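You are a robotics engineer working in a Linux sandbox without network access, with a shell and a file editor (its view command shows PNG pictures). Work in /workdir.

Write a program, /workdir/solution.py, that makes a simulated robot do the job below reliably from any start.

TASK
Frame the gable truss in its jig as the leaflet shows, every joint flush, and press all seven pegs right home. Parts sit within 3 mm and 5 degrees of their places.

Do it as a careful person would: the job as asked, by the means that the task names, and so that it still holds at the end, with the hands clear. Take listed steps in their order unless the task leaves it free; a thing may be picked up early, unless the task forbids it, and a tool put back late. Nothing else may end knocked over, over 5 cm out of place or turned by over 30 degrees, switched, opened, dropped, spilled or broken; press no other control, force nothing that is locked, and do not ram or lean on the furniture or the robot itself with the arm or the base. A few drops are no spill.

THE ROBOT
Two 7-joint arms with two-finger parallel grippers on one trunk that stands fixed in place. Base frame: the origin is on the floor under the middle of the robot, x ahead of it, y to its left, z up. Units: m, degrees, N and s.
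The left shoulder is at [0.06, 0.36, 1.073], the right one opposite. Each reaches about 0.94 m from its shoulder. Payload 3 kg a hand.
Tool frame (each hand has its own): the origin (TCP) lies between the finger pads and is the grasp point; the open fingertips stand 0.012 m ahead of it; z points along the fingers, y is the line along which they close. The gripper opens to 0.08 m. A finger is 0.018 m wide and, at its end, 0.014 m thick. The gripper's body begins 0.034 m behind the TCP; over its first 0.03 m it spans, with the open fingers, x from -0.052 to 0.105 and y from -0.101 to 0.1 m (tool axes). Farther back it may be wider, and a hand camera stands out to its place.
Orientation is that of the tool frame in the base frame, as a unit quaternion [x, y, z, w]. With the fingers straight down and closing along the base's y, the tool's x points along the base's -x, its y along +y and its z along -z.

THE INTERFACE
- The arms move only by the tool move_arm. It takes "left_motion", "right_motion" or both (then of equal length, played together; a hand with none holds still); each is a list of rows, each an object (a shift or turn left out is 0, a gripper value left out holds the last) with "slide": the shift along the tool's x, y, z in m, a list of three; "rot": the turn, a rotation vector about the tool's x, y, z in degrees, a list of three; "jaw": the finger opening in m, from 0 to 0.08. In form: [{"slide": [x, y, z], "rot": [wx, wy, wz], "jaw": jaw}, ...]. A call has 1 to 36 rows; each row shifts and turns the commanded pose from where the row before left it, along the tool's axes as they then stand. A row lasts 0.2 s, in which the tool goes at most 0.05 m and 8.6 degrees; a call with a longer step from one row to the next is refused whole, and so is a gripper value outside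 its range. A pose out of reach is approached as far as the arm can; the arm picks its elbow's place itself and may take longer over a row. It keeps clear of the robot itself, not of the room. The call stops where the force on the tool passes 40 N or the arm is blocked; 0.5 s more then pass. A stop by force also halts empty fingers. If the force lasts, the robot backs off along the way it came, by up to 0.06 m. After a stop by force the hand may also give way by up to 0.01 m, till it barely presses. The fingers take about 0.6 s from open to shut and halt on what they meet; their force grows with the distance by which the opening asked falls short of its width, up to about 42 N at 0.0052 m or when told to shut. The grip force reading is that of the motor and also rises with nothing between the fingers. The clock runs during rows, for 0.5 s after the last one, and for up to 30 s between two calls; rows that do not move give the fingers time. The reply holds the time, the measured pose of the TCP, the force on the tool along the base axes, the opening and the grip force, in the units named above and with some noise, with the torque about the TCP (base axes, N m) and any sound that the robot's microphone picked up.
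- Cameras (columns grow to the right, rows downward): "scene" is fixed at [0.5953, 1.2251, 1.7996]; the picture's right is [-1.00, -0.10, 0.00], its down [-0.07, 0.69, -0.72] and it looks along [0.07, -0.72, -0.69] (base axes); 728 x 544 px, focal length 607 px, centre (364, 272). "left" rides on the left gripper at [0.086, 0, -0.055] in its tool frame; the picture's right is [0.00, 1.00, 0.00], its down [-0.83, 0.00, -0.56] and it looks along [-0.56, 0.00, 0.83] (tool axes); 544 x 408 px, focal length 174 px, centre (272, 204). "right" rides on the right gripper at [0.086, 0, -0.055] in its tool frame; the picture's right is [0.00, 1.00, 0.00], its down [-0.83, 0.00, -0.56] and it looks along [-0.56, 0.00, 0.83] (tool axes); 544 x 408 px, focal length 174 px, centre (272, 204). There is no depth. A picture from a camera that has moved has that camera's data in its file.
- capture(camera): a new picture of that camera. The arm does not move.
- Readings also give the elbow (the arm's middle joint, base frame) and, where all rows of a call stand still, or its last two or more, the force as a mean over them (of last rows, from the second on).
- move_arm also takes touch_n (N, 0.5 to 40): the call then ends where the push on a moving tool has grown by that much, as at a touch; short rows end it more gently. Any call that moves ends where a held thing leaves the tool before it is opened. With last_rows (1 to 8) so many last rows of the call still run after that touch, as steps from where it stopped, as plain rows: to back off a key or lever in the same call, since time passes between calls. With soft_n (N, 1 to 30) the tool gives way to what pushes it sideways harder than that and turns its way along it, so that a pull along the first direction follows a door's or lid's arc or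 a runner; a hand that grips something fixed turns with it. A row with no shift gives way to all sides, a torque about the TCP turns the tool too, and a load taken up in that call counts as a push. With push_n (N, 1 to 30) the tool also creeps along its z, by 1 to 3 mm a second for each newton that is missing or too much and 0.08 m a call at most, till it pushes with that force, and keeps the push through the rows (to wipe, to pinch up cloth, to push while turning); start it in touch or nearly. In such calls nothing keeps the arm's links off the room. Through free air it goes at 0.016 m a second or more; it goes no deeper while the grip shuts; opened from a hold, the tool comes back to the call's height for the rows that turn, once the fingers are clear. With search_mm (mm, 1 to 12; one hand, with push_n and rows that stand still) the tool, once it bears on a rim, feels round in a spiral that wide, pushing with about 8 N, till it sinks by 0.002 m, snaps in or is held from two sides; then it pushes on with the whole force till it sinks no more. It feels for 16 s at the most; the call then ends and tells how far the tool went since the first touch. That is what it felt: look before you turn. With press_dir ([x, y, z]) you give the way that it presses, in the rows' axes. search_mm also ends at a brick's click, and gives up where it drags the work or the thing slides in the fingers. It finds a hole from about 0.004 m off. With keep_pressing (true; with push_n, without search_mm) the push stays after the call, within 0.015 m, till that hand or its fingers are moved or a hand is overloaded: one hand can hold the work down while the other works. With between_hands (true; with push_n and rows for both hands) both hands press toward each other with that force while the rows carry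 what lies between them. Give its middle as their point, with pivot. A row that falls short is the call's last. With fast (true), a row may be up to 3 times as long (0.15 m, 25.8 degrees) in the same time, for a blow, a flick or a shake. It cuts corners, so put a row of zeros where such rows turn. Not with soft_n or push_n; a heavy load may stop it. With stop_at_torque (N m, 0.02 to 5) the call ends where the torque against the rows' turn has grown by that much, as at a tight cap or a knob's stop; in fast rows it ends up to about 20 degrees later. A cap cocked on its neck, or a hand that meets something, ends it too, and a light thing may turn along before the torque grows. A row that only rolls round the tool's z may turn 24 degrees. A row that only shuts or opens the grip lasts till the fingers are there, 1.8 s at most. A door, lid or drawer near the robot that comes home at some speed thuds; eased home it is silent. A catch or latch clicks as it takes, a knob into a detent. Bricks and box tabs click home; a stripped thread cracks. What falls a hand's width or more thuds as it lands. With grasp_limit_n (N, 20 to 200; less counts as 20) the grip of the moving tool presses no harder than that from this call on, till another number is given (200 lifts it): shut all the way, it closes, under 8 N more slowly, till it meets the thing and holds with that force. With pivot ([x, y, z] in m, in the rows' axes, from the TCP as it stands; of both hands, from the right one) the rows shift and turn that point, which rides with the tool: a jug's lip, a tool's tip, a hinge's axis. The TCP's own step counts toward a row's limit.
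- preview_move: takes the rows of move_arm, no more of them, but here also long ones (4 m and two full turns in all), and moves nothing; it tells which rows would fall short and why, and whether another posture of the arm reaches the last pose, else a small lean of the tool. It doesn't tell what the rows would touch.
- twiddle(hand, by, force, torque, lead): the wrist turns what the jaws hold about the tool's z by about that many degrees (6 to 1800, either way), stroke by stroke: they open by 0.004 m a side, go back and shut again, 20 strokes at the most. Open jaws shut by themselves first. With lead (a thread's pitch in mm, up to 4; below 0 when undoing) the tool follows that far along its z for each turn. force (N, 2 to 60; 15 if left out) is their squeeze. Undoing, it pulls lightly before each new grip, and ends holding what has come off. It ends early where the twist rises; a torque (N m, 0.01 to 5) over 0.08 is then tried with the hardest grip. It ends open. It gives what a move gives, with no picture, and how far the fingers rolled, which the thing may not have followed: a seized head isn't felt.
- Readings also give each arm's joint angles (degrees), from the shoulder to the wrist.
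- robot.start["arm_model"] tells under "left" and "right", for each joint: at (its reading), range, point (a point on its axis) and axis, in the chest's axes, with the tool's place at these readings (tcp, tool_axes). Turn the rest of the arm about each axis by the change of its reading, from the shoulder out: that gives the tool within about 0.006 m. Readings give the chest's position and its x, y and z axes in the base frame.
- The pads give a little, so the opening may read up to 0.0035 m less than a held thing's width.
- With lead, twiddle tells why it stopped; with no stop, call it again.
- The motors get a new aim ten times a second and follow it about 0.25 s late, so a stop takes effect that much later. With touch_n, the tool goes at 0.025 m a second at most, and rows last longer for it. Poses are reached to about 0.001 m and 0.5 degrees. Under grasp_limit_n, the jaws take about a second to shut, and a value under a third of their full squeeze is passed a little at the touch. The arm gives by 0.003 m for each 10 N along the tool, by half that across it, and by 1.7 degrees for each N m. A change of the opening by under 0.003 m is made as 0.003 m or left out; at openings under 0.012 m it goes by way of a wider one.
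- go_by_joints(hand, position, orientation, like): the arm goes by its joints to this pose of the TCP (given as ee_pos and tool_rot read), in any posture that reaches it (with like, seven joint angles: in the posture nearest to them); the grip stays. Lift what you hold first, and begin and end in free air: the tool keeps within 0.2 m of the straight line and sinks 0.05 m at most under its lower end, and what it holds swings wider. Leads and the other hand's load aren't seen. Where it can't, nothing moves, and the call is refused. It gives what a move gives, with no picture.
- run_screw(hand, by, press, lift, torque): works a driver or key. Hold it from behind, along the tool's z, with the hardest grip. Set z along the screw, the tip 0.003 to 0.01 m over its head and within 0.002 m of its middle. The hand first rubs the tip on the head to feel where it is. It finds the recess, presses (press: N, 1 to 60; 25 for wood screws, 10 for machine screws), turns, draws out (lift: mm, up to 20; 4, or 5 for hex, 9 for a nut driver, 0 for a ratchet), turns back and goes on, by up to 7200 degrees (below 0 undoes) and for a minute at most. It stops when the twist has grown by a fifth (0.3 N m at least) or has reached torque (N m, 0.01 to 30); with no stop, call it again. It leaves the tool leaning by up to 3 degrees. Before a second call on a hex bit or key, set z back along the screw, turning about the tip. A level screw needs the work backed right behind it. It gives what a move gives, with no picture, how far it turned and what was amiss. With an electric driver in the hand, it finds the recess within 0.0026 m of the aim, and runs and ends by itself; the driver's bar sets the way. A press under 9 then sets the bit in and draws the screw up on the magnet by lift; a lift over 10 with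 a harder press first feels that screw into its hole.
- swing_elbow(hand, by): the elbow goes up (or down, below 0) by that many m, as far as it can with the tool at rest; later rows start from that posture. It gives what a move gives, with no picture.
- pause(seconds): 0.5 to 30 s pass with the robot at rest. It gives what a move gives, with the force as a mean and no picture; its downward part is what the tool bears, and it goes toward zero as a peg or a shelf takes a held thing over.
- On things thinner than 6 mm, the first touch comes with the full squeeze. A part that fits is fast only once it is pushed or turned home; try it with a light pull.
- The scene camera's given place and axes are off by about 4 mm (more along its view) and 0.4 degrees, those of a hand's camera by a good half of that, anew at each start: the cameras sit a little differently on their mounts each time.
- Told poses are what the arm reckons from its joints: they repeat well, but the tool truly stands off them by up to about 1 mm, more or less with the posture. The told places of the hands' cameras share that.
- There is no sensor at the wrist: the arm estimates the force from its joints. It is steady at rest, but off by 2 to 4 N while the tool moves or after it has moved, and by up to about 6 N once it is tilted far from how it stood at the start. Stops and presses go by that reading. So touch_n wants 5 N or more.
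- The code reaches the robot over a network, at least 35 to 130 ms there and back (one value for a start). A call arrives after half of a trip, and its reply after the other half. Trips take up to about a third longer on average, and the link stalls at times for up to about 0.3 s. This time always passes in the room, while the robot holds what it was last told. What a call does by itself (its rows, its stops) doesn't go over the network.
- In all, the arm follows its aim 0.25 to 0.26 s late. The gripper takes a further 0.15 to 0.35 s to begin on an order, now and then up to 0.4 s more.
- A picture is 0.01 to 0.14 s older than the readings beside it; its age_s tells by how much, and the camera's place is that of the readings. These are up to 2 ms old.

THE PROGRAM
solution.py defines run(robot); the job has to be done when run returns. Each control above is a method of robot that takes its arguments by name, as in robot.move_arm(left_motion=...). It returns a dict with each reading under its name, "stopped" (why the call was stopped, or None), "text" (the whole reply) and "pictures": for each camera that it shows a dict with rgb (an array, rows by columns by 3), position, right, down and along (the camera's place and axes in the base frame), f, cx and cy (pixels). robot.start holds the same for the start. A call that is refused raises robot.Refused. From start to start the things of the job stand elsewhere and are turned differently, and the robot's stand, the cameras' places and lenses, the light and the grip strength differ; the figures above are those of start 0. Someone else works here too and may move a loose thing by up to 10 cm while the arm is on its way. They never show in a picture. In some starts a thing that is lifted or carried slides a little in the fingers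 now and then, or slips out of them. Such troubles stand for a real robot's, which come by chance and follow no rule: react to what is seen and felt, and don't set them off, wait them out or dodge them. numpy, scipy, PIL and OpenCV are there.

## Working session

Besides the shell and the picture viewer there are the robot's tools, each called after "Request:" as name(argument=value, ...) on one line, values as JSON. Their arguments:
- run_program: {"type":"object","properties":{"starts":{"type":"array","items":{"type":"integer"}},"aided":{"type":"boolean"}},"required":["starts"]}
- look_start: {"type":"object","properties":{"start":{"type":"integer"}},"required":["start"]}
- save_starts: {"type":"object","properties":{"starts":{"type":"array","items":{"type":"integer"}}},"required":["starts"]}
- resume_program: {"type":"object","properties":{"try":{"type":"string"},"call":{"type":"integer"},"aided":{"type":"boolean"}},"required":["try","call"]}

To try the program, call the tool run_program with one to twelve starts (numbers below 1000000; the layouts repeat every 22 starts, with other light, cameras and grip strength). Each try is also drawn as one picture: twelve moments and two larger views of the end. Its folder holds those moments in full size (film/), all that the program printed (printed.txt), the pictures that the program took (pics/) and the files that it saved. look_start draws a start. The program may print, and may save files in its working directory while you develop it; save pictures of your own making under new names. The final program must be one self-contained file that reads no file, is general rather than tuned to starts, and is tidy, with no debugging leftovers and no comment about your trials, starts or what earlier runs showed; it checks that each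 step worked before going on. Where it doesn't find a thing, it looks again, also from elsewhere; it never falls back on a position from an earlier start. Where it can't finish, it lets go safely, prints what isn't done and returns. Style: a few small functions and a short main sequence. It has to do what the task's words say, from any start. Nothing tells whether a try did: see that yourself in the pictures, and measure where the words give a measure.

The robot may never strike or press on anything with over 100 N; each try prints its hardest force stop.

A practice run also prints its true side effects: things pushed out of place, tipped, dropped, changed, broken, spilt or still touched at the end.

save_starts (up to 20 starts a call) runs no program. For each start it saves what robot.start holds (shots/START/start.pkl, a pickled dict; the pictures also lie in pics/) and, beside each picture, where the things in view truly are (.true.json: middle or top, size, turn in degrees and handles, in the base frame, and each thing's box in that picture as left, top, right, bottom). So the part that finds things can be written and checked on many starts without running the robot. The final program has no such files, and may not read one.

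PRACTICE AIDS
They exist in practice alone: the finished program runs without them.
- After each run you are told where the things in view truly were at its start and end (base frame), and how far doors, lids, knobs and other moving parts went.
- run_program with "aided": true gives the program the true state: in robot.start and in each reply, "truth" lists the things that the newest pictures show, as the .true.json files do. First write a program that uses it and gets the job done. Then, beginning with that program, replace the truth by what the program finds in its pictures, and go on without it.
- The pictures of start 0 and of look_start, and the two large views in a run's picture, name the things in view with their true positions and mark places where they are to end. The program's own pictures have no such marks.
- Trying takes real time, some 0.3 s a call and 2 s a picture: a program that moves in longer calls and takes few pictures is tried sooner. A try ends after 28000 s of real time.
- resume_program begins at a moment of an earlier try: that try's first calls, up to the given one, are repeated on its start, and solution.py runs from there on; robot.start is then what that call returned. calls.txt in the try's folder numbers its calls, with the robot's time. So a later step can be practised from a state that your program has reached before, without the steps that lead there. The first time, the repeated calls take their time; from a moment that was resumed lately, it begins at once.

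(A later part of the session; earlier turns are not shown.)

```bash
cd /workdir/dev; cat src/a_geom.py src/b_vision.py
```

```text
"""Frame the gable truss in its jig and peg it.

All poses are 4 x 4 matrices in the jig's frame: the origin lies on the board under the tie beam's
middle, x points to the apex, y to the left. Each timber is drawn where it belongs in the truss, so
its pose is the identity once it is in its place. Drawings are in mm, everything else in m.
"""
import contextlib
import itertools
from collections import Counter

import cv2
import numpy as np
from numpy.linalg import inv, norm
from scipy.optimize import least_squares
from scipy.spatial.distance import cdist
from scipy.spatial.transform import Rotation

X, Y, Z = np.eye(3)
HOME = np.eye(4)
BOARD_HEIGHT = 0.752        # rough height of the jig's board over the floor
BENCH = -0.012              # the bench top, from the board's top
BENCH_FRONT = -0.21         # the bench's front edge lies at least this far before the tie beam
BOARD_FRONT = -0.094        # the board's front edge
THICK = 0.038               # every timber's thickness
PEG_LENGTH, PEG_RADIUS = 0.055, 0.006
EDGE, BRINK, LINE, RIM = range(4)   # marks: a timber's outline, a step into the dark, a drawn line, a peg's outline


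class Trouble(Exception):
    """A step did not work."""


# ---------------------------------------------------------------- geometry

def frame(xyz=(0, 0, 0), turn=(0, 0, 0)):
    pose = np.eye(4)
    pose[:3, :3] = Rotation.from_rotvec(turn, degrees=True).as_matrix()
    pose[:3, 3] = xyz
    return pose


def turn_of(pose):
    return Rotation.from_matrix(pose[:3, :3]).as_rotvec(degrees=True)


def apply(pose, points):
    return np.asarray(points) @ pose[:3, :3].T + pose[:3, 3]


def raised(pose, by):
    return frame(by * Z) @ pose


def unit(v):
    return v / (norm(v, axis=-1, keepdims=True) + 1e-12)


def bearing(v):
    return np.degrees(np.arctan2(v[1], v[0]))


def lattice(*axes):
    return np.array(list(itertools.product(*axes)), float)


def stroke(a, b, kind, out=Z, rounding=0.0, step=2.5):
    """Marks along a straight line, a row each: place, tangent, outward side, rounding, kind."""
    a, b = np.array(a, float), np.array(b, float)
    count = max(1, round(norm(b - a) / step))
    return [[*(a + (i + 0.5) / count * (b - a) - rounding * out), *unit(b - a), *out, rounding, kind]
            for i in range(count)]


def circle(centre, radius, kind, facing=0, rounding=0.0):
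    """Marks round a hole, or round a peg's end that faces up (1) or down (-1)."""
    spokes = [np.array([np.cos(a), np.sin(a), 0]) for a in np.radians(range(0, 360, 15))]
    return [[*(centre + radius * s), *np.cross(Z, s), *(s + facing * Z if facing else -s), rounding, kind]
            for s in spokes]


def edges(polygon, low, high, rounding=0.0):
    """Marks along the edges of an upright prism."""
    if cv2.contourArea(np.float32(polygon), True) < 0:
        polygon = polygon[::-1]
    marks, corners, up = [], np.c_[polygon, np.full(len(polygon), low)], (high - low) * Z
    for before, a, b in zip(np.roll(corners, 1, 0), corners, np.roll(corners, -1, 0)):
        out = np.cross(unit(b - a), Z)
        marks += stroke(a, b, EDGE, out - Z) + stroke(a + up, b + up, EDGE, out + Z, rounding)
        marks += stroke(a, a + up, EDGE, out + np.cross(unit(a - before), Z))
    return marks


def rectangle(x0, x1, y0, y1):
    return np.array([(x0, y0), (x1, y0), (x1, y1), (x0, y1)], float)


def mirrored(points):
    return [(p[0], -p[1], *p[2:]) for p in points[::-1]]


class Shape:
    """Flat layers of polygons, with the marks by which a camera can place them."""
    centre, twin = HOME, None

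    def __init__(self, layers, depth, marks):
        corners = np.vstack([polygon for layer in layers for polygon in layer])
        self.depth = depth
        self.low, self.high = np.r_[corners.min(0) - 2, 0], np.r_[corners.max(0) + 2, depth * len(layers)]
        self.cells = np.zeros((len(layers) + 2, *np.int32((self.high - self.low)[:2] * 2 + 1)), np.uint8)
        for cells, layer in zip(self.cells[1:], layers):
            for polygon in layer:
                cv2.fillPoly(cells, [np.int32((polygon - self.low[:2])[:, ::-1] * 32)], 1, shift=4)
        self.table = np.array(marks)
        self.prisms = [np.vstack([np.c_[polygon, np.full(len(polygon), depth * z)] for z in (i, i + 1)]) / 1000
                       for i, layer in enumerate(layers) for polygon in layer]
        grid = (lattice(*map(np.arange, self.low, self.high, (6, 6, 9.5))) + 4.5 * Z) / 1000
        self.core = grid[self.holds(grid)]

    def lying(self, rolls=0):
        """The pose in which it lies along x on the origin, rolled by so many quarter turns."""
        return HOME

    def squared(self, pose):
        """The pose into which level fingers roll it as they shut."""
        return pose

    def outline(self, rolls=0):
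        return [cv2.convexHull(np.float32(apply(self.lying(rolls), prism)[:, :2]))[:, 0] for prism in self.prisms]

    def holds(self, points):
        """Which of these points (own frame) lie in the wood."""
        index = (points * 1000 - self.low)[..., [2, 0, 1]] * [1 / self.depth, 2, 2] + [1, 0.5, 0.5]
        index = np.int32(np.clip(index, 0, np.array(self.cells.shape) - 1))
        return self.cells[index[..., 0], index[..., 1], index[..., 2]] > 0

    def crosses(self, eye, points, beyond=np.inf):
        """Which rays from the eye (own frame) meet the wood, up to `beyond` times the way to the points."""
        rays = points - eye
        ends = np.sort((np.array([self.low, self.high])[:, None] / 1000 - eye) / (rays + 1e-12), axis=0)
        enter, leave = np.maximum(ends[0].max(1), 0), np.minimum(ends[1].min(1), beyond)
        met = leave > enter
        steps = np.linspace(enter[met] + 1e-4, leave[met] - 1e-4, 40)
        met[met] = self.holds(eye + steps[..., None] * rays[met]).any(0)
        return met

    def marks(self, eye):
        """The marks that show from the eye (own frame): places, tangents, outward sides, kinds."""
        points, tangents, kinds = self.table[:, :3] / 1000, self.table[:, 3:6], self.table[:, 10]
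        out = unit(np.cross(points - eye, tangents))
        out *= np.where((out * self.table[:, 6:9]).sum(1, keepdims=True) < 0, -1, 1)
        points = points + self.table[:, 9:10] / 1000 * out
        outer = np.isin(kinds, (EDGE, RIM))
        shown = ~self.crosses(eye, points + 0.0013 * out, np.where(outer, np.inf, 0.98))
        sunk = (kinds == BRINK) & (points[:, 2] < 0.03)
        shown[sunk] = ~self.crosses(eye * [1, 1, 0.88], points[sunk], 0.98)
        shown &= outer | (abs(unit(points - eye)[:, 2]) > 0.3)
        return points[shown], tangents[shown], out[shown], kinds[shown]


class Timber(Shape):
    """A half-lapped member. `hold` is where it balances in a grip, `shifts` are other grips along it."""
    height = THICK

    def __init__(self, name, lower, upper, holes, hold, axis, width, shifts, letter=None, marks=()):
        layers = [[np.array(p, float) for p in layer] for layer in (lower, upper)]
        marks = sum([edges(p, 0, 19) for p in layers[0]] + [edges(p, 19, 38, 1.6) for p in layers[1]], list(marks))
        for x, y, z in holes:
            marks += circle(np.array([x, y, min(z, 37)]), 6.5, BRINK)
        self.axis = np.r_[axis, 0.0]
        if letter is not None:
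            stem, across = np.r_[hold[:2], 38] + letter * self.axis, 5.5 * np.cross(Z, self.axis)
            marks += stroke(stem - across, stem + across, LINE, step=0.6)
        super().__init__(layers, 19, marks)
        self.name, self.width, self.shifts = name, width / 1000, np.array(shifts) / 1000
        self.centre = frame(np.array(hold) / 1000, bearing(axis) * Z)
        self.peg_holes = [np.array(hole) / 1000 for hole in holes if hole[2] == 38]
        section = lattice((-0.008, 0.008), (-0.45 * self.width, 0.45 * self.width), (0.01, 0.03))
        self.solid = [s for s in sorted([0, *self.shifts], key=abs)
                      if self.holds(apply(inv(self.lying()), section + s * X)).all()]

    def section(self, rolls):
        """Its width and height when it has rolled by so many quarter turns."""
        return (THICK, self.width) if rolls % 2 else (self.width, THICK)

    def lying(self, rolls=0):
        middle = raised(self.centre, THICK / 2 - self.centre[2, 3])
        return frame(self.section(rolls)[1] / 2 * Z, 90 * rolls * X) @ inv(middle)

    def roll(self, pose):
        """How far it has rolled about its length, in quarter turns."""
        return bearing((pose @ self.centre)[2, [2, 1]]) / 90

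    def squared(self, pose):
        middle = inv(raised(self.lying(), -THICK / 2))
        return pose @ middle @ frame(turn=90 * (round(self.roll(pose)) - self.roll(pose)) * X) @ inv(middle)

    def levelled(self, pose):
        """The nearest pose in which it lies flat on the board or the bench."""
        lying = self.lying(round(self.roll(pose)))
        middle = apply(pose @ inv(self.lying()), THICK / 2 * Z)
        return frame((*middle[:2], floor_under(middle)), bearing(pose[:3, :3] @ self.axis) * Z) @ lying


class Peg(Shape):
    """A peg standing on its origin."""
    name, width, height, centre = "peg", 2 * PEG_RADIUS, PEG_LENGTH, frame((0, 0, PEG_LENGTH - 0.005))

    def __init__(self):
        marks = stroke((6, 0, 2), (6, 0, 53), RIM, X, 6) + stroke((-6, 0, 2), (-6, 0, 53), RIM, -X, 6)
        marks += circle(53 * Z, 4, RIM, 1, 2) + circle(2 * Z, 4, RIM, -1, 2)
        super().__init__([[np.array(circle(0 * Z, 6, RIM))[:, :2]]], 55, marks)

    def lying(self, rolls=0):
        return frame(PEG_RADIUS * Z, 90 * Y) @ frame(-PEG_LENGTH / 2 * Z)


class Rack(Shape):
    """The block in which the loose pegs stand."""
    name = "peg block"
    slots = lattice((-0.021, 0.021), (-0.0645, -0.0215, 0.0215, 0.0645), [0.008])

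    def __init__(self):
        top = np.c_[rectangle(-42.5, 42.5, -90, 90), [28] * 4]
        marks = [m for a, b in zip(np.roll(top, 1, 0), top) for m in stroke(a, b, BRINK, np.cross(unit(b - a), Z))]
        super().__init__([[top[:, :2]]], 28, marks)


class Jig(Shape):
    """The board's drawn outline and the six blocks that hold the tie beam."""
    centre, board = frame((0.08, 0, 0)), rectangle(-174, 174, -370, 370) / 1000

    def __init__(self):
        lines = [[(19, 0), (19, 335), (-19, 335), (-19, 0)], [(-69, 0), (-47, 28.5), (221, 28.5), (243, 0)],
                 [(218.75, 0), (-28.75, 330), (-69, 330), (-69, 320.3), (171.25, 0)],
                 [(68, 9), (28, 9), (116.7, 127.3), (136.7, 100.6), (68, 9)]]
        blocks = [rectangle(20, 41, 104, 156), rectangle(-44, -20, 100, 162), rectangle(-19, 19, 338, 362)]
        marks = [m for line in lines + [mirrored(line) for line in lines] for a, b in zip(line, line[1:])
                 for m in stroke((*a, 0), (*b, 0), LINE, step=3)]
        super().__init__([blocks + [block * [1, -1] for block in blocks]], 11, marks)


def both_sides(name, lower, upper, holes, hold, axis, width, shifts, letters):
    left = Timber("left " + name, lower, upper, holes, hold, axis, width, shifts, letters[0])
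    right = Timber("right " + name, [mirrored(p) for p in lower], [mirrored(p) for p in upper],
                   mirrored(holes), *mirrored([axis, hold]), width, shifts, letters[1])
    left.twin, right.twin = right, left
    return [left, right]


def draw_timbers():
    """The six timbers in the leaflet's order."""
    inner, end = [(-19, 29.5), (19, 29.5), (19, 201.3), (-19, 252)], [(-19, 318.7), (19, 268), (19, 335), (-19, 335)]
    shoulders = [mark for y, out, side in ((201.3, 1, 1), (201.3, 1, -1), (268, -1, 1), (268, -1, -1))
                 for mark in stroke((19, side * y, 37.5), (-19, side * (y + 50.7), 37.5), BRINK,
                                    out * (0.8 * X + 0.6 * side * Y), step=5)]
    tie = Timber("tie beam", [[(-19, -335), (19, -335), (19, 335), (-19, 335)]],
                 [inner, end, mirrored(inner), mirrored(end)], [(0, 0, 19), (0, 260, 19), (0, -260, 19)],
                 hold=(0, 0, 17), axis=(0, 1), width=38, shifts=(-160, -100, -40, 40, 100, 160), marks=shoulders)
    side = [(148.6, 28.5), (83.9, 28.5), (68.5, 8), (26, 8), (41.4, 28.5), (-47, 28.5)]
    post = Timber("king post", [[(-69, 0), (-47, -28.5), (-20, -28.5), (-20, 28.5), (-47, 28.5)],
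                                [(20, -28.5), (221, -28.5), (243, 0), (221, 28.5), (20, 28.5)]],
                  [[(170, 0)] + side + [(-69, 0)] + mirrored(side),
                   [(220, 0), (198.6, -28.5), (221, -28.5), (243, 0), (221, 28.5), (198.6, 28.5)]],
                  [(0, 0, 38), (184.1, 14.5, 19), (184.1, -14.5, 19)],
                  hold=(96, 0, 28), axis=(1, 0), width=57, shifts=(-130, -96, -66, 15, 30, 114))
    struts = both_sides("strut", [[(43.4, 29.5), (83.4, 29.5), (136.7, 100.6), (116.7, 127.3)]],
                        [[(28, 9), (68, 9), (115.6, 72.5), (95.6, 99.2)]], [(118.1, 102.5, 19)],
                        hold=(90, 65, 28), axis=(0.6, 0.8), width=32, shifts=(-15,), letters=(-17.9, -25.1))
    rafters = both_sides("rafter", [[(149.1, 29.5), (196.6, 29.5), (20, 265), (20, 201.7), (95.6, 100.8),
                                     (116.7, 129), (138, 100.6), (116.9, 72.5)],
                                    [(-20, 255), (-20, 318.3), (-28.75, 330), (-69, 330), (-69, 320.3)]],
                         [[(170.9, 0.5), (218.4, 0.5), (-28.75, 330), (-69, 330), (-69, 320.3)]],
                         [(184.1, 14.5, 38), (118.1, 102.5, 38), (0, 260, 38)],
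                         hold=(72, 164, 28), axis=(0.6, -0.8), width=38, shifts=range(-180, 181, 15),
                         letters=(-25.2, -17.8))
    return [tie, post] + struts + rafters


JIG, RACK, TIMBERS = Jig(), Rack(), draw_timbers()
HOLES = sorted((hole * [1, 1, 0] for timber in TIMBERS for hole in timber.peg_holes), key=lambda hole: -hole[1])
PEGS = [Peg() for _ in HOLES]
PEG_HOLE = Shape([[np.zeros((3, 2))]], 1, circle(37.2 * Z, 6.9, BRINK))


def floor_under(points):
    return np.where((abs(points[..., :2] - JIG.centre[:2, 3]) < JIG.board[2]).all(-1), 0, BENCH)
# ---------------------------------------------------------------- seeing

CAMERA = frame((0.0856, 0, -0.0545), -34.2 * Y) @ frame(turn=90 * Z)    # a hand camera in its tool's frame


class View:
    """A picture and its camera's pose; `jaw` tells where the fingers hide a hand camera's view."""

    def __init__(self, picture, base=HOME, mount=HOME, jaw=None):
        self.rgb = np.float32(picture["rgb"])
        self.focal, self.middle = picture["f"], np.array([picture["cx"], picture["cy"]]) - 0.5
        axes = np.transpose([picture["right"], picture["down"], picture["along"]])
        self.told = frame(picture["position"], turn_of(axes))
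        self.pose = base @ self.told @ mount
        self.free = np.zeros(self.rgb.shape[:2], np.uint8)
        self.free[4:-4, 4:-4] = 1
        if jaw is not None:
            self.hide_gripper(jaw / 2)

    def hide_gripper(self, half):
        tip = lattice((-0.011, 0.011), (half - 0.002, half + 0.017), (-0.013, 0.014))
        stem = np.r_[lattice((-0.012, 0.012), (half, half + 0.019), [-0.008]),
                     lattice((-0.014, 0.014), (half + 0.003, half + 0.031), (-0.024, -0.04))]
        for corners, side in itertools.product((tip, stem), (1, -1)):
            pixels = self.project(apply(self.pose @ inv(CAMERA), corners * [1, side, 1]))
            cv2.fillConvexPoly(self.free, cv2.convexHull(np.int32(pixels.round())), 0)
        self.free[int(self.middle[1] + 0.77 * self.focal):] = 0

    def project(self, points):
        seen = apply(inv(self.pose), points)
        return self.middle + self.focal * seen[..., :2] / np.maximum(seen[..., 2:], 1e-4)


def sample(image, pixels):
    shape = pixels.shape[:-1] + image.shape[2:]
    if not pixels.size:
        return np.zeros(shape)
    where = np.clip(pixels, -9, 9999).astype(np.float32).reshape(len(pixels), -1, 2)
    return cv2.remap(image, where, None, cv2.INTER_LINEAR).reshape(shape)


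def colour_balance(view):
    """Gains that take the colour cast out of a view of the bare board, whose colour pales with the light."""
    pixels = view.project(lattice(np.arange(-0.08, 0.24, 0.01), np.arange(-0.3, 0.3, 0.01), [0]))
    board = sample(view.rgb, pixels[sample(view.free, pixels) > 0]) + 1
    board = board[board[:, 0] <= max(250, np.percentile(board[:, 0], 20))]
    green = board[:, 1:2]
    return np.median([1.068, 1, 0.874] * green * (green / 210) ** [-0.2, 0, 0.25] / board, axis=0)


def tones(rgb):
    """Warmth, greenness and lightness, as logarithms so that exposure changes the first two little."""
    r, g, b = np.moveaxis(np.log(rgb + 8), -1, 0)
    return r - b, g - r, (r + g) / 2


def materials(rgb):
    """Which pixels look like timber, like the bench, and like pale wood."""
    warm, green, light = tones(rgb)
    timber, bench = warm > np.interp(light, (4.7, 5.5), (0.68, 0.38)), green > 0.09
    return timber, bench, (warm > 0.07) & (light > 4.7) & ~timber & ~bench


def timber_tint(rgb):
    timber, bench, pale = materials(rgb)
    return 1.0 * timber - bench - pale


def pale_tint(rgb):
    timber, bench, pale = materials(rgb)
    return 1.0 * pale - bench - timber


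def peg_tint(rgb):
    """Oak is yellower than the board and less red than the timber; bright colours pale."""
    warm, green, light = tones(rgb)
    glare = np.maximum(light - 4.8, 0)
    return np.tanh(np.minimum(20 * (warm + green + 0.23 * glare - 0.35), 8 * (warm + 3.6 * green - 0.7 * glare + 0.5)))


def visible_marks(view, shape, pose, others):
    """The shape's marks that lie in the picture and clear of the other things."""
    eye = view.pose[:3, 3]
    points, tangents, out, kinds = shape.marks(apply(inv(pose), eye))
    keep = sample(view.free, view.project(apply(pose, points))) > 0
    for (other, where), aside in itertools.product(others, (-0.002, 0.003)):
        beside = apply(inv(where) @ pose, (points + aside * out)[keep])
        keep[keep] = ~other.crosses(apply(inv(where), eye), beside, np.where(kinds[keep] == EDGE, np.inf, 1))
    return points[keep], tangents[keep], out[keep], kinds[keep]


def read_profiles(colours, kinds):
    """Where each mark shows in its colour profile (pixels from the middle), and whether it does."""
    warm, green, light = tones(colours)
    cooler = np.maximum(warm[:, 2:-8] - warm[:, 8:-2], green[:, 8:-2] - green[:, 2:-8]) / 0.16
    contrast = norm(np.log(colours[:, 3:-7] + 8) - np.log(colours[:, 7:-3] + 8), axis=2) / 0.18
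    contrast = np.maximum(contrast, (green[:, 2:-8] - green[:, 8:-2]) / 0.07)
    strength = np.choose(np.int32(kinds)[:, None], [
        cooler,
        np.maximum(cooler, (light[:, 3:-7] - light[:, 7:-3]) / 0.15),
        (np.minimum(light[:, :-10], light[:, 10:]) - light[:, 5:-5]) / 0.07,
        contrast ** 0.2 * (warm[:, :-10] > 0.35)])
    middle = (strength.shape[1] - 1) / 2
    best = (strength * (1 - 0.4 * np.linspace(-1, 1, strength.shape[1]) ** 2)).argmax(1)
    rows = np.arange(len(best))
    near = colours[rows[:, None], best[:, None] + np.arange(11)]
    slope = np.maximum((np.diff(near[:, 1:10], axis=1) * (near[:, 9:10] - near[:, 1:2])).sum(2), 0) ** 2 + 1e-9
    grey = near[..., :2].sum(2)
    dip = np.linspace(grey[:, 0], grey[:, -1], 11).T - grey
    dip = np.maximum(dip - 0.3 * dip.max(1, keepdims=True), 0) + 1e-9
    fine = np.where(kinds == LINE, dip @ np.arange(-5, 6) / dip.sum(1), slope @ np.arange(-3.5, 4) / slope.sum(1))
    return (best + fine - middle) / 2, strength[rows, best] > 1


def match(view, shape, pose, reach, others):
    """Seek each visible mark within `reach` pixels: places, pixels found, normals, found or not, kinds."""
    points, tangents, out, kinds = visible_marks(view, shape, pose, others)
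    if not len(points):
        return points, np.zeros((0, 2)), np.zeros((0, 2)), np.zeros(0, bool), kinds
    pixels, ahead, outside = (view.project(apply(pose, points + 1e-4 * d)) for d in (0, tangents, out))
    along = unit(ahead - pixels)
    normals = along[:, ::-1] * [1, -1]
    normals *= np.where((normals * (outside - pixels)).sum(1, keepdims=True) < 0, -1, 1)
    across = np.arange(-reach - 2.5, reach + 2.6, 0.5)[:, None] * normals[:, None]
    colours = np.mean([sample(view.rgb, (pixels + k * along)[:, None] + across) for k in (-1, 0, 1)], axis=0)
    offsets, found = read_profiles(colours, kinds)
    return points, pixels + offsets[:, None] * normals, normals, found, kinds


def fit(shape, guess, views, slack, reach, others=()):
    """Pull a shape onto its marks in the views. Returns its pose and the share of marks that agree.

    `slack` is how far the guess may be off: along, across and up in mm, then roll, pitch and yaw in degrees.
    """
    def posed(change):
        return guess @ shape.centre @ frame(change[:3] / 1000, change[3:]) @ inv(shape.centre)

    def misses(change):
        return np.concatenate([((view.project(apply(posed(change), points)) - pixels) * normals).sum(1)
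                               for view, (points, pixels, normals, _, _) in zip(views, matches)])

    change, stiffness = np.zeros(6), np.array(slack, float) ** -2
    for span in [s for s in (24, 16, 11, 7, 5, 3, 2, 2) if s <= reach]:
        matches = [match(view, shape, posed(change), span, others) for view in views]
        found, kinds = (np.concatenate([m[i] for m in matches]) for i in (3, 4))
        miss, step = misses(change), np.zeros(6)
        slopes = np.stack([(misses(change + e / 100) - miss) * 100 for e in np.eye(6)], axis=1)
        for scale in np.geomspace(span, max(span / 8, 0.4), 6):
            weighed = slopes.T * found / (1 + ((miss + slopes @ step) / scale) ** 2)
            step = -np.linalg.solve(weighed @ slopes + np.diag(stiffness), weighed @ miss + stiffness * change)
        change += step
    scales = np.concatenate([view.focal / norm(apply(guess, m[0]) - view.pose[:3, 3], axis=1)
                             for view, m in zip(views, matches)])
    agree = found & (abs(misses(change)) < np.maximum(1.3, 0.0007 * scales))
    shares = [agree[group].mean() for group in (kinds == EDGE, kinds != EDGE) if group.sum() >= max(12, len(kinds) / 25)]
    return posed(change), min(shares, default=0.0)


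class Plan:
    """A map from above of where the views show a tint at all of the given heights."""

    def __init__(self, views, tint, heights, low, high, cell):
        self.low, self.cell = np.array(low), cell
        x, y = np.meshgrid(*(np.arange(a, b, cell) for a, b in zip(low, high)), indexing="ij")
        total, weights = np.zeros(x.shape), np.full(x.shape, 1.0)
        for view in views:
            tinted = np.float32(tint(cv2.GaussianBlur(view.rgb, (0, 0), 0.7)) * view.free)
            levels = [np.dstack([x, y, np.full(x.shape, z)]) for z in heights]
            vote = np.min([sample(tinted, view.project(level)) for level in levels], axis=0)
            weight = (view.focal / norm(levels[0] - view.pose[:3, 3], axis=2) / 100) ** 2
            total += weight * vote
            weights += weight * abs(vote)
        self.votes = np.float32(total / weights)

    def blank(self, things):
        for thing, pose in things:
            cells = (apply(pose, thing.table[:, :3] / 1000)[:, :2] - self.low) / self.cell
            cv2.fillConvexPoly(self.votes, cv2.convexHull(np.int32(cells[:, ::-1].round())), 0)

    def stencil(self, outline, yaw):
        half = int(max(norm(p, axis=1).max() for p in outline) / self.cell) + 6
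        inside = np.zeros((2 * half + 1,) * 2, np.uint8)
        for polygon in outline:
            cells = polygon @ frame(turn=yaw * Z)[:2, :2].T / self.cell + half
            cv2.fillPoly(inside, [np.int32(cells[:, ::-1] * 16)], 1, shift=4)
        ring = cv2.dilate(inside, cv2.getStructuringElement(cv2.MORPH_ELLIPSE, (9, 9))) - inside
        return np.float32(inside / inside.sum() - ring / ring.sum()) / 2

    def candidates(self, outline, yaws, count):
        """The places where an outline fits best, as (x, y, yaw)."""
        peaks = []
        for yaw in yaws:
            score = cv2.filter2D(self.votes, -1, self.stencil(outline, yaw), borderType=cv2.BORDER_CONSTANT)
            tops = np.argwhere((score == cv2.dilate(score, np.ones((7, 7)))) & (score > 0.2))
            peaks += [(score[i, j], *(self.low + self.cell * np.array([i, j])), yaw) for i, j in tops]
        chosen = []
        for _, x, y, yaw in sorted(peaks, reverse=True):
            if len(chosen) < count and all(np.hypot(x - a, y - b) > 0.025 or 20 < (yaw - c) % 360 < 340
                                           for a, b, c in chosen):
                chosen.append((x, y, yaw))
        return chosen


def find_jig(views):
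    """The jig's pose in the views' frame, or None."""
    plan = Plan(views, pale_tint, [BOARD_HEIGHT], (0.2, -0.9), (1.3, 1.2), 0.005)
    fits = [fit(JIG, frame((x, y, BOARD_HEIGHT), yaw * Z) @ inv(JIG.centre), [view], (15, 15, 5, 0.3, 0.3, 3), 7)
            for x, y, yaw in plan.candidates([JIG.board], range(-30, 31, 2), 3) for view in views]
    pose, share = max(fits, key=lambda f: f[1], default=(None, 0))
    return pose if share > 0.55 else None


def overlap(thing, pose, others):
    """The share of a thing that would lie inside the others or the bench."""
    core = apply(pose, thing.core)
    return np.mean(np.any([core[:, 2] < floor_under(core)]
                          + [other.holds(apply(inv(where), core)) for other, where in others], axis=0))


def best_fit(thing, guesses, views, slack, reach, others):
    """The guess that fits best where the thing can lie, as (pose, share)."""
    fits = [fit(thing, guess, views, slack, reach, others) for guess in guesses]
    sunk = 0.55 if thing in PEGS else 0.2
    return max((f for f in fits if overlap(thing, f[0], others) < sunk), key=lambda f: f[1], default=(None, 0))


def flat_guesses(thing, views, others, area, floor, count, rolls=0):
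    """Poses in which a timber or the peg block may lie at about this height."""
    plan = Plan(views, pale_tint if thing is RACK else timber_tint, [floor + 0.008, floor + 0.027], *area, 0.004)
    plan.blank([(other, pose) for other, pose in others if floor < 0.02])
    return [frame((x, y, floor), yaw * Z) @ thing.lying(rolls)
            for x, y, yaw in plan.candidates(thing.outline(rolls), range(0, 360, 4), count)]


def peg_guesses(views, others, area, count):
    """Poses in which a loose peg may lie, lean or stand: where its colour stands out in all views."""
    def tint_at(points):
        return np.mean([sample(tinted, view.project(points)) for view, tinted in zip(views, tints)], axis=0)

    tints = [np.float32(np.where(view.free, peg_tint(cv2.GaussianBlur(view.rgb, (0, 0), 0.7)), -0.5)) for view in views]
    cells = lattice(*map(np.arange, (*area[0], BENCH + 0.006), (*area[1], 0.07), (0.004, 0.004, 0.006)))
    cells = cells[np.argsort(-tint_at(cells.reshape(-1, len(set(cells[:, 2])), 3)).ravel())[:6000]]
    cells = cells[(cells[:, 2] > floor_under(cells))
                  & ~np.any([other.holds(apply(inv(pose), cells)) for other, pose in others], axis=0)][:1500]
    rod, rated = lattice([0], [0], np.linspace(-0.022, 0.022, 5)), []
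    for yaw, pitch in itertools.product(range(0, 180, 12), (-65, -40, -15, 0, 15, 40, 65, 90)):
        turn = frame(turn=yaw * Z) @ frame(turn=(90 - pitch) * Y)
        inside, left, right, ends = (tint_at(cells[:, None] + apply(turn, points)).mean(1)
                                     for points in (rod, rod + 0.01 * Y, rod - 0.01 * Y, 1.55 * rod[::4]))
        score = inside - 0.7 * np.maximum(left, right) - 0.3 * ends
        rated += [(score[i], frame(cells[i]) @ turn) for i in np.argsort(-score)[:40]]
    chosen = []
    for _, pose in sorted(rated, key=lambda r: -r[0]):
        if len(chosen) < count and all(norm((pose - other)[:3, 3]) > 0.012 for other in chosen):
            chosen.append(pose)
    return [pose @ frame(-PEG_LENGTH / 2 * Z) for pose in chosen]


def search(thing, views, others, area, fallen):
    """The best match in an area for a thing that lies flat on the bench or may have fallen, as (pose, share)."""
    if thing in PEGS:
        guesses = peg_guesses(views, others, area, 10) + [frame(hole + 0.015 * Z) for hole in HOLES]
        return best_fit(thing, guesses, views, (5, 5, 8, 12, 12, 0.01), 5, others)
    best = best_fit(thing, flat_guesses(thing, views, others, area, BENCH, 8), views, (15, 10, 1, 0.3, 0.3, 5), 7, others)
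    for rolls, floor in itertools.product((0, 1, -1, 2), (-0.006, 0.012, 0.036)):
        if fallen and best[1] < (0.95 if rolls else 0.9):
            guesses = flat_guesses(thing, views, others, area, floor, 6, rolls)
            best = max(best, best_fit(thing, guesses, views, (15, 10, 10, 8, 8, 5), 11, others), key=lambda f: f[1])
    return best
```

```bash
cd /workdir/dev; cat src/c_arm.py src/d_frame.py
```

```text
# ---------------------------------------------------------------- the arms

OPEN = 0.08
SAFE_HEIGHT = 0.095         # an empty hand passes over everything at this height of its TCP


def pointing_down(xyz, yaw, lean=0.0):
    """A tool pose whose camera looks toward `yaw`; a lean above 0 lowers the camera."""
    return frame(xyz, yaw * Z) @ frame(turn=(180 - lean) * Y)


def hand_points(jaw):
    """Points on the fingers, the palm and the camera, with a little margin, in the tool's frame."""
    finger = [(0, 0.013), (0.008, 0.013), (0.015, 0.013), (0, 0), (0.016, 0), (0, -0.012), (0.019, -0.012),
              (0.01, -0.023), (0.028, -0.023)]
    return np.vstack([[(x, side * (jaw / 2 + y), z) for x in (-0.01, 0, 0.01) for side in (1, -1) for y, z in finger],
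                      lattice(np.linspace(-0.025, 0.025, 6), np.linspace(-0.102, 0.102, 23), [-0.031]),
                      lattice([-0.052], np.linspace(-0.04, 0.04, 9), [-0.056]),
                      lattice((0.075, 0.085, 0.095, 0.105), np.linspace(-0.024, 0.024, 7), [-0.035])])


class Arm:
    def __init__(self, robot, side):
        self.robot, self.side, self.reading = robot, side, robot.start
        model = robot.start["arm_model"][side]
        self.shoulder = np.add(robot.start["chest position"], model["point"][0])
        upward = -np.sign(np.dot(model["axis"][6], np.array(model["tool_axes"])[2]))
        self.roll_range = np.sort(upward * np.array(model["range"][6]))
        self.base = self.mount = HOME       # the robot's base in the jig's frame; the camera's mounting error
        self.shift = self.twist = HOME      # from the told tool pose to the one that the last picture showed
        self.aim = self.told()              # the commanded pose, from which the next rows go on
        self.jaw, self.snaps = OPEN, 0
        self.balance = np.ones(3)           # takes the colour cast out of the camera's pictures

    def told(self):
        return frame(self.reading[self.side + "_ee_pos"],
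                     Rotation.from_quat(self.reading[self.side + "_tool_rot"]).as_rotvec(degrees=True))

    @property
    def tool(self):
        return self.shift @ self.base @ self.told() @ self.twist

    @property
    def width(self):
        return self.reading[self.side + "_width"]

    @property
    def force(self):
        return np.array(self.reading[self.side + "_wrist_force"])

    def heading(self, point):
        return bearing(np.asarray(point)[:2] - apply(self.base, self.shoulder)[:2])

    def posture(self, tool):
        """For a tool pose: the wrist's distance from the shoulder, the last joint's roll, the sine of the wrist's bend."""
        axis = tool[:3, 2]
        flange = tool[:3, 3] - 0.207 * axis - apply(self.base, self.shoulder)
        outward = unit(flange - axis * (flange @ axis))
        roll = np.degrees(np.arctan2(-outward @ tool[:3, 1], -outward @ tool[:3, 0]))
        wrist, middle = flange - 0.088 * outward, self.roll_range.mean()
        stretch = norm(wrist)
        slope = np.arccos(min(1, (stretch ** 2 + 0.048) / (0.786 * stretch))) - np.arcsin(wrist[2] / stretch) + 0.21
        forearm = np.cos(slope) * unit(wrist * [1, 1, 0]) - np.sin(slope) * Z
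        return stretch, middle + (roll - middle + 180) % 360 - 180, forearm @ outward

    def strain(self, tool):
        """0 for an easy pose, more near the arm's limits, infinite beyond them."""
        stretch, roll, bend = self.posture(tool)
        spare = min(roll - self.roll_range[0], self.roll_range[1] - roll)
        if not 0.34 < stretch < 0.714 or spare < 12:
            return np.inf
        return (max(0, (stretch - 0.69) / 0.012) ** 2 + max(0, (30 - spare) / 12) ** 2 + abs(roll) / 300
                + 20 * norm(tool[:2, 2]) * max(0, 0.5 - bend))

    def send(self, rows, **options):
        """Play rows. Returns why they were stopped, if they were."""
        for first in range(0, len(rows), 36):
            self.reading = self.robot.move_arm(**{self.side + "_motion": rows[first:first + 36]}, **options)
            self.snaps += "snap" in self.reading["text"]
            stopped = self.reading["stopped"] or "out of reach" * ("out of reach" in self.reading["text"])
            if stopped:
                break
        told = self.told()
        if stopped and "on the row's line" not in stopped:
            self.aim = told
        elif norm((self.aim - told)[:3, 3]) > 0.0008 and self.force[2] < 5:
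            self.aim = frame(told[:3, 3], turn_of(self.aim))
        return stopped

    def move(self, tool, jaw=None, step=0.045, **options):
        """Go straight to a tool pose, turning the way that the last joint allows."""
        start, self.aim = self.aim, inv(self.shift @ self.base) @ tool @ inv(self.twist)
        yaws = [self.posture(pose)[1] + self.heading(pose[:3, 3]) for pose in (self.base @ start, tool)]
        spin, way = (yaws[1] - yaws[0]) * Z, self.aim[:3, 3] - start[:3, 3]
        tilt = turn_of(inv(frame(turn=spin) @ start) @ self.aim)
        count = int(1.5 * max(norm(way) / step, (norm(spin) + norm(tilt)) / 8)) + 1
        poses = [frame(start[:3, 3] + t * way, t * spin) @ frame(turn=turn_of(start)) @ frame(turn=t * tilt)
                 for t in (u * u * (3 - 2 * u) for u in np.linspace(0, 1, count + 1))]
        steps = [inv(a) @ b for a, b in zip(poses, poses[1:])]
        rows = [{"slide": s[:3, 3].tolist(), "rot": turn_of(s).tolist()} for s in steps] + [{}]
        if jaw is not None and jaw != self.jaw:
            rows[0]["jaw"] = self.jaw = float(jaw)
            rows += [{}] * (6 - len(rows))
        return self.send(rows, **options)

    def set_jaw(self, *openings):
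        self.jaw = float(openings[-1])
        if self.send([{"jaw": float(opening)} for opening in openings] + [{}]):
            self.send([{"jaw": self.jaw}, {}])

    def close_on(self, width):
        """Ease the fingers shut. Returns whether they hold a thing of this width."""
        self.set_jaw(width + 0.003, width, 0)
        return self.holds(width)

    def holds(self, width):
        return abs(self.width - width) < 0.004

    def travel(self, tool, jaw=None, height=SAFE_HEIGHT, step=0.045):
        """Rise, cross on the robot's side of the leaflet, and come down."""
        here = self.tool
        start, end = (raised(pose, max(0, height - pose[2, 3])) for pose in (here, tool))
        route = [start, end]
        if abs(start[1, 3] - end[1, 3]) > 0.1:
            route[1:1] = [frame(min(0, 0.1 - p[0, 3]) * X) @ p for p in route if abs(p[1, 3]) > 0.25]
        for pose in route:
            if min(norm((pose - other)[:3, 3]) for other in (self.tool, tool)) > 0.004:
                if self.move(pose, jaw if pose is end else None, step):
                    return
        self.move(tool, jaw, step)

    def nudge(self, by, step=0.003, **options):
        return self.move(frame(by) @ self.shift @ self.base @ self.aim @ self.twist, step=step, **options)

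    def press(self, limit):
        """Bear down step by step, easing off sideways loads, up to a force or until something snaps home."""
        rest = self.force
        for _ in range(18):
            load = self.force - rest
            if load[2] > (12 if self.snaps else limit):
                break
            self.nudge(np.r_[0.00012 * load[:2], -0.003 if load[2] < 25 else -0.002])

    def set_down(self):
        """Lower whatever the hand still holds until it rests, and let go."""
        if self.jaw == 0 and self.width > 0.005:
            self.nudge(-self.tool[2, 3] * Z, touch_n=10)
            self.set_jaw(min(self.width + 0.008, OPEN))

    def park(self):
        spot = self.shoulder + (0.42, 0.5 * self.shoulder[1], -0.08)
        tool = self.base @ pointing_down(spot, bearing(spot - self.shoulder))
        for _ in range(3):
            if norm((tool - self.tool)[:3, 3]) < 0.02:
                return
            self.travel(tool, OPEN)
        turn = Rotation.from_matrix((inv(self.base) @ tool)[:3, :3])
        self.reading = self.robot.go_by_joints(hand=self.side, position=spot.tolist(), orientation=turn.as_quat().tolist(),
                                               like=self.robot.start[self.side + "_joint angles"])
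        self.aim = self.told()

    def capture(self):
        picture = self.robot.capture(camera=self.side)["pictures"][self.side]
        view = View(picture, self.base, self.mount, self.width)
        view.rgb *= self.balance
        return view

    def trust(self, view):
        """Take the tool's pose from a view that has been set right on the jig's lines."""
        seen, told = view.pose @ inv(CAMERA @ self.mount), self.base @ self.told()
        self.shift, self.twist = frame(seen[:3, 3] - told[:3, 3]), frame(turn=turn_of(inv(told) @ seen))

    def viewpoint(self, point, height, roll=0.0, lean=0.0):
        """A pose at this height from which the camera sees the point: over it, or as near as the arm gets."""
        yaw = self.heading(point)
        outward = frame(turn=yaw * Z)[:3, 0]
        poses = [pointing_down(np.r_[point[:2], height] + d * outward, yaw + roll, lean)
                 for d in sorted(np.arange(-0.9, 0.4, 0.02), key=abs)]
        return min(poses, key=self.strain)

    def calibrate(self):
        """Find the camera's mounting error, its colour cast and the jig's exact place from views of the board."""
        def errors(v):
            base, mount = frame(v[:3] / 1000, v[3:6]) @ self.base, frame(v[6:9] / 1000, v[9:])
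            gaps = [inv(true) @ base @ told @ mount for told, true in pairs]
            return np.r_[np.ravel([(g[:3, 3] * 3000, turn_of(g) * 12) for g in gaps]),
                         v * [0.02, 0.02, 0.1, 3, 3, 0.3, 0.4, 0.4, 0.4, 3, 3, 3]]

        pairs, views = [], []
        spot = (0.04, np.clip(apply(self.base, self.shoulder)[1], -0.2, 0.2) * 0.8)
        for height, roll, lean in ((0.2, 0, -10), (0.14, 0, 22), (0.11, 80, 0), (0.08, 0, -28), (0.11, -80, 0)):
            self.travel(self.viewpoint(spot, height, roll, lean), OPEN)
            views.append(self.capture())
            jig, share = fit(JIG, HOME, views[-1:], (15, 15, 8, 1, 1, 2), 11)
            if share > 0.5:
                pairs.append((views[-1].told, inv(jig) @ views[-1].pose))
                self.base = frame(-jig[:3, 3]) @ self.base
        if len(pairs) < 2:
            raise Trouble("the %s camera does not find the jig's lines" % self.side)
        best = least_squares(errors, np.zeros(12), loss="soft_l1").x
        self.base, self.mount = frame(best[:3] / 1000, best[3:6]) @ self.base, frame(best[6:9] / 1000, best[9:])
        for view in views:
            view.pose = self.base @ view.told @ self.mount
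        self.balance = colour_balance(views[0])
        self.trust(views[-1])
# ---------------------------------------------------------------- the bench

WORK_AREA = np.array([(-0.28, -0.85), (0.4, 0.85)])


class Bench:
    """The two arms, and where the things are known to lie."""

    def __init__(self, robot):
        self.robot = robot
        self.arms = [Arm(robot, "left"), Arm(robot, "right")]
        self.poses = {}
        self.racked = list(PEGS)

    def others(self, but=None):
        return [(thing, pose) for thing, pose in self.poses.items() if thing is not but]

    def clashes(self, points, but=None):
        """Whether any of the points lies in the bench, the jig or a thing."""
        return ((points[:, 2] < floor_under(points)).any()
                or any(shape.holds(apply(inv(pose), points)).any() for shape, pose in self.others(but) + [(JIG, HOME)]))

    def use(self, arm):
        for other in self.arms:
            if other is not arm:
                other.park()
        return arm

    def look(self, arm):
        """A hand camera's view, set right on whatever it shows of the jig's lines."""
        view = arm.capture()
        jig, share = fit(JIG, HOME, [view], (1, 1, 1, 0.15, 0.15, 0.15), 3, self.others())
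        if share > 0.5:
            view.pose = inv(jig) @ view.pose
        arm.trust(view)
        return view

    def refit(self, thing, views, slack, reach):
        """Update a thing's pose from views. Returns whether it was there."""
        pose, share = fit(thing, self.poses[thing], views, slack, reach, self.others(thing))
        if share < 0.55:
            return False
        if thing in TIMBERS and apply(pose - thing.levelled(pose), thing.core)[:, 2].max() < 0.006:
            pose, _ = fit(thing, thing.levelled(pose), views, (3, 3, 0.02, 0.02, 0.02, 1), 7, self.others(thing))
        self.poses[thing] = pose
        return True

    def survey(self, spots, height):
        """Views of some spots by the hand nearest to them."""
        arm = self.use(min(self.arms, key=lambda a: abs(apply(a.base, a.shoulder)[1] - np.mean(spots, axis=0)[1])))
        views = []
        for spot in spots:
            arm.travel(arm.viewpoint(spot, height), OPEN)
            views.append(self.look(arm))
        return views

    def inspect(self):
        """See where the timbers on the board now lie."""
        views = self.survey([(0.05, -0.15), (0.14, 0), (0.05, 0.15)], 0.16)
        for timber in TIMBERS:
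            if floor_under((self.poses[timber] @ timber.centre)[:3, 3]) == 0:
                if not self.refit(timber, views, (6, 4, 4, 0.3, 0.3, 2), 11):
                    self.seek(timber)

    def find(self, thing, views, area, fallen):
        """Search an area for a thing, without taking its mirror image for it. Returns whether it was found."""
        pose, share = search(thing, views, self.others(), area, fallen)
        if share < 0.68:
            return False
        if thing.twin:
            rival, rival_share = search(thing.twin, views, self.others(), area, fallen)
            if rival_share > share and overlap(thing, pose, [(thing.twin, rival)]) > 0.4:
                return False
        self.poses[thing] = pose
        if thing is RACK:
            self.restock(views)
        return True

    def restock(self, views):
        """See which slots of the peg block hold a peg; the nearest ones are to be used first."""
        fits = [fit(PEGS[0], self.poses[RACK] @ frame(slot), views, (1, 1, 0.5, 1, 1, 0.01), 3, self.others())
                for slot in RACK.slots]
        found = [pose for pose, _ in sorted(fits, key=lambda f: -f[1])[:len(self.racked)]]
        shoulder = apply(self.arms[1].base, self.arms[1].shoulder)
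        self.poses.update(zip(self.racked, sorted(found, key=lambda pose: norm(pose[:3, 3] - shoulder))))

    def seek(self, thing):
        """Look for a thing round where it was last known to be, then along the whole bench."""
        if thing in self.racked:
            slot = self.poses.get(thing, HOME)
            self.poses = {other: pose for other, pose in self.others() if other not in self.racked}
            self.seek(RACK)
            if norm((self.poses[thing] - slot)[:3, 3]) > 0.004:
                return
            self.racked.remove(thing)
        spots = [(0.02, y) for y in (-0.55, -0.25, 0.05, 0.35, 0.65)] + [(-0.12, y) for y in (0.5, 0.2, -0.1, -0.4, -0.7)]
        if thing in self.poses:
            spots.insert(0, (self.poses.pop(thing) @ thing.centre)[:2, 3])
        for spot in spots:
            views = self.survey(spot + rectangle(-0.05, 0.11, -0.07, 0.07), 0.13 if thing in PEGS else 0.18)
            if self.find(thing, views, np.clip(spot + np.array([[-0.22], [0.24]]), *WORK_AREA), thing is not RACK):
                return
        raise Trouble("the %s is not in sight" % thing.name)


def measure_bench(bench):
    """Find the jig, calibrate both hand cameras on it, and find the timbers and the pegs."""
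    pictures = bench.robot.start["pictures"]
    jig = find_jig([View(p, jaw=None if name == "scene" else OPEN) for name, p in pictures.items()])
    if jig is None:
        for arm in bench.arms:
            arm.park()
        scene = View(bench.robot.capture(camera="scene")["pictures"]["scene"])
        jig = find_jig([scene] + [arm.capture() for arm in bench.arms])
    if jig is None:
        raise Trouble("the jig is not in sight")
    views = []
    for arm in bench.arms:
        arm.base = inv(frame(jig[:3, 3], bearing(jig[:3, 0]) * Z))
    for arm, side in zip(bench.arms[::-1], (-1, 1)):
        bench.use(arm).calibrate()
        views += bench.survey([(-0.1, 0.2 * side), (-0.06, 0.47 * side), (0.08, 0.55 * side)], 0.2)
    for thing in sorted(TIMBERS, key=lambda t: -len(t.core)) + [RACK]:
        bench.find(thing, views, WORK_AREA, fallen=False)
    for thing in TIMBERS + [RACK]:
        if thing not in bench.poses:
            bench.seek(thing)
```

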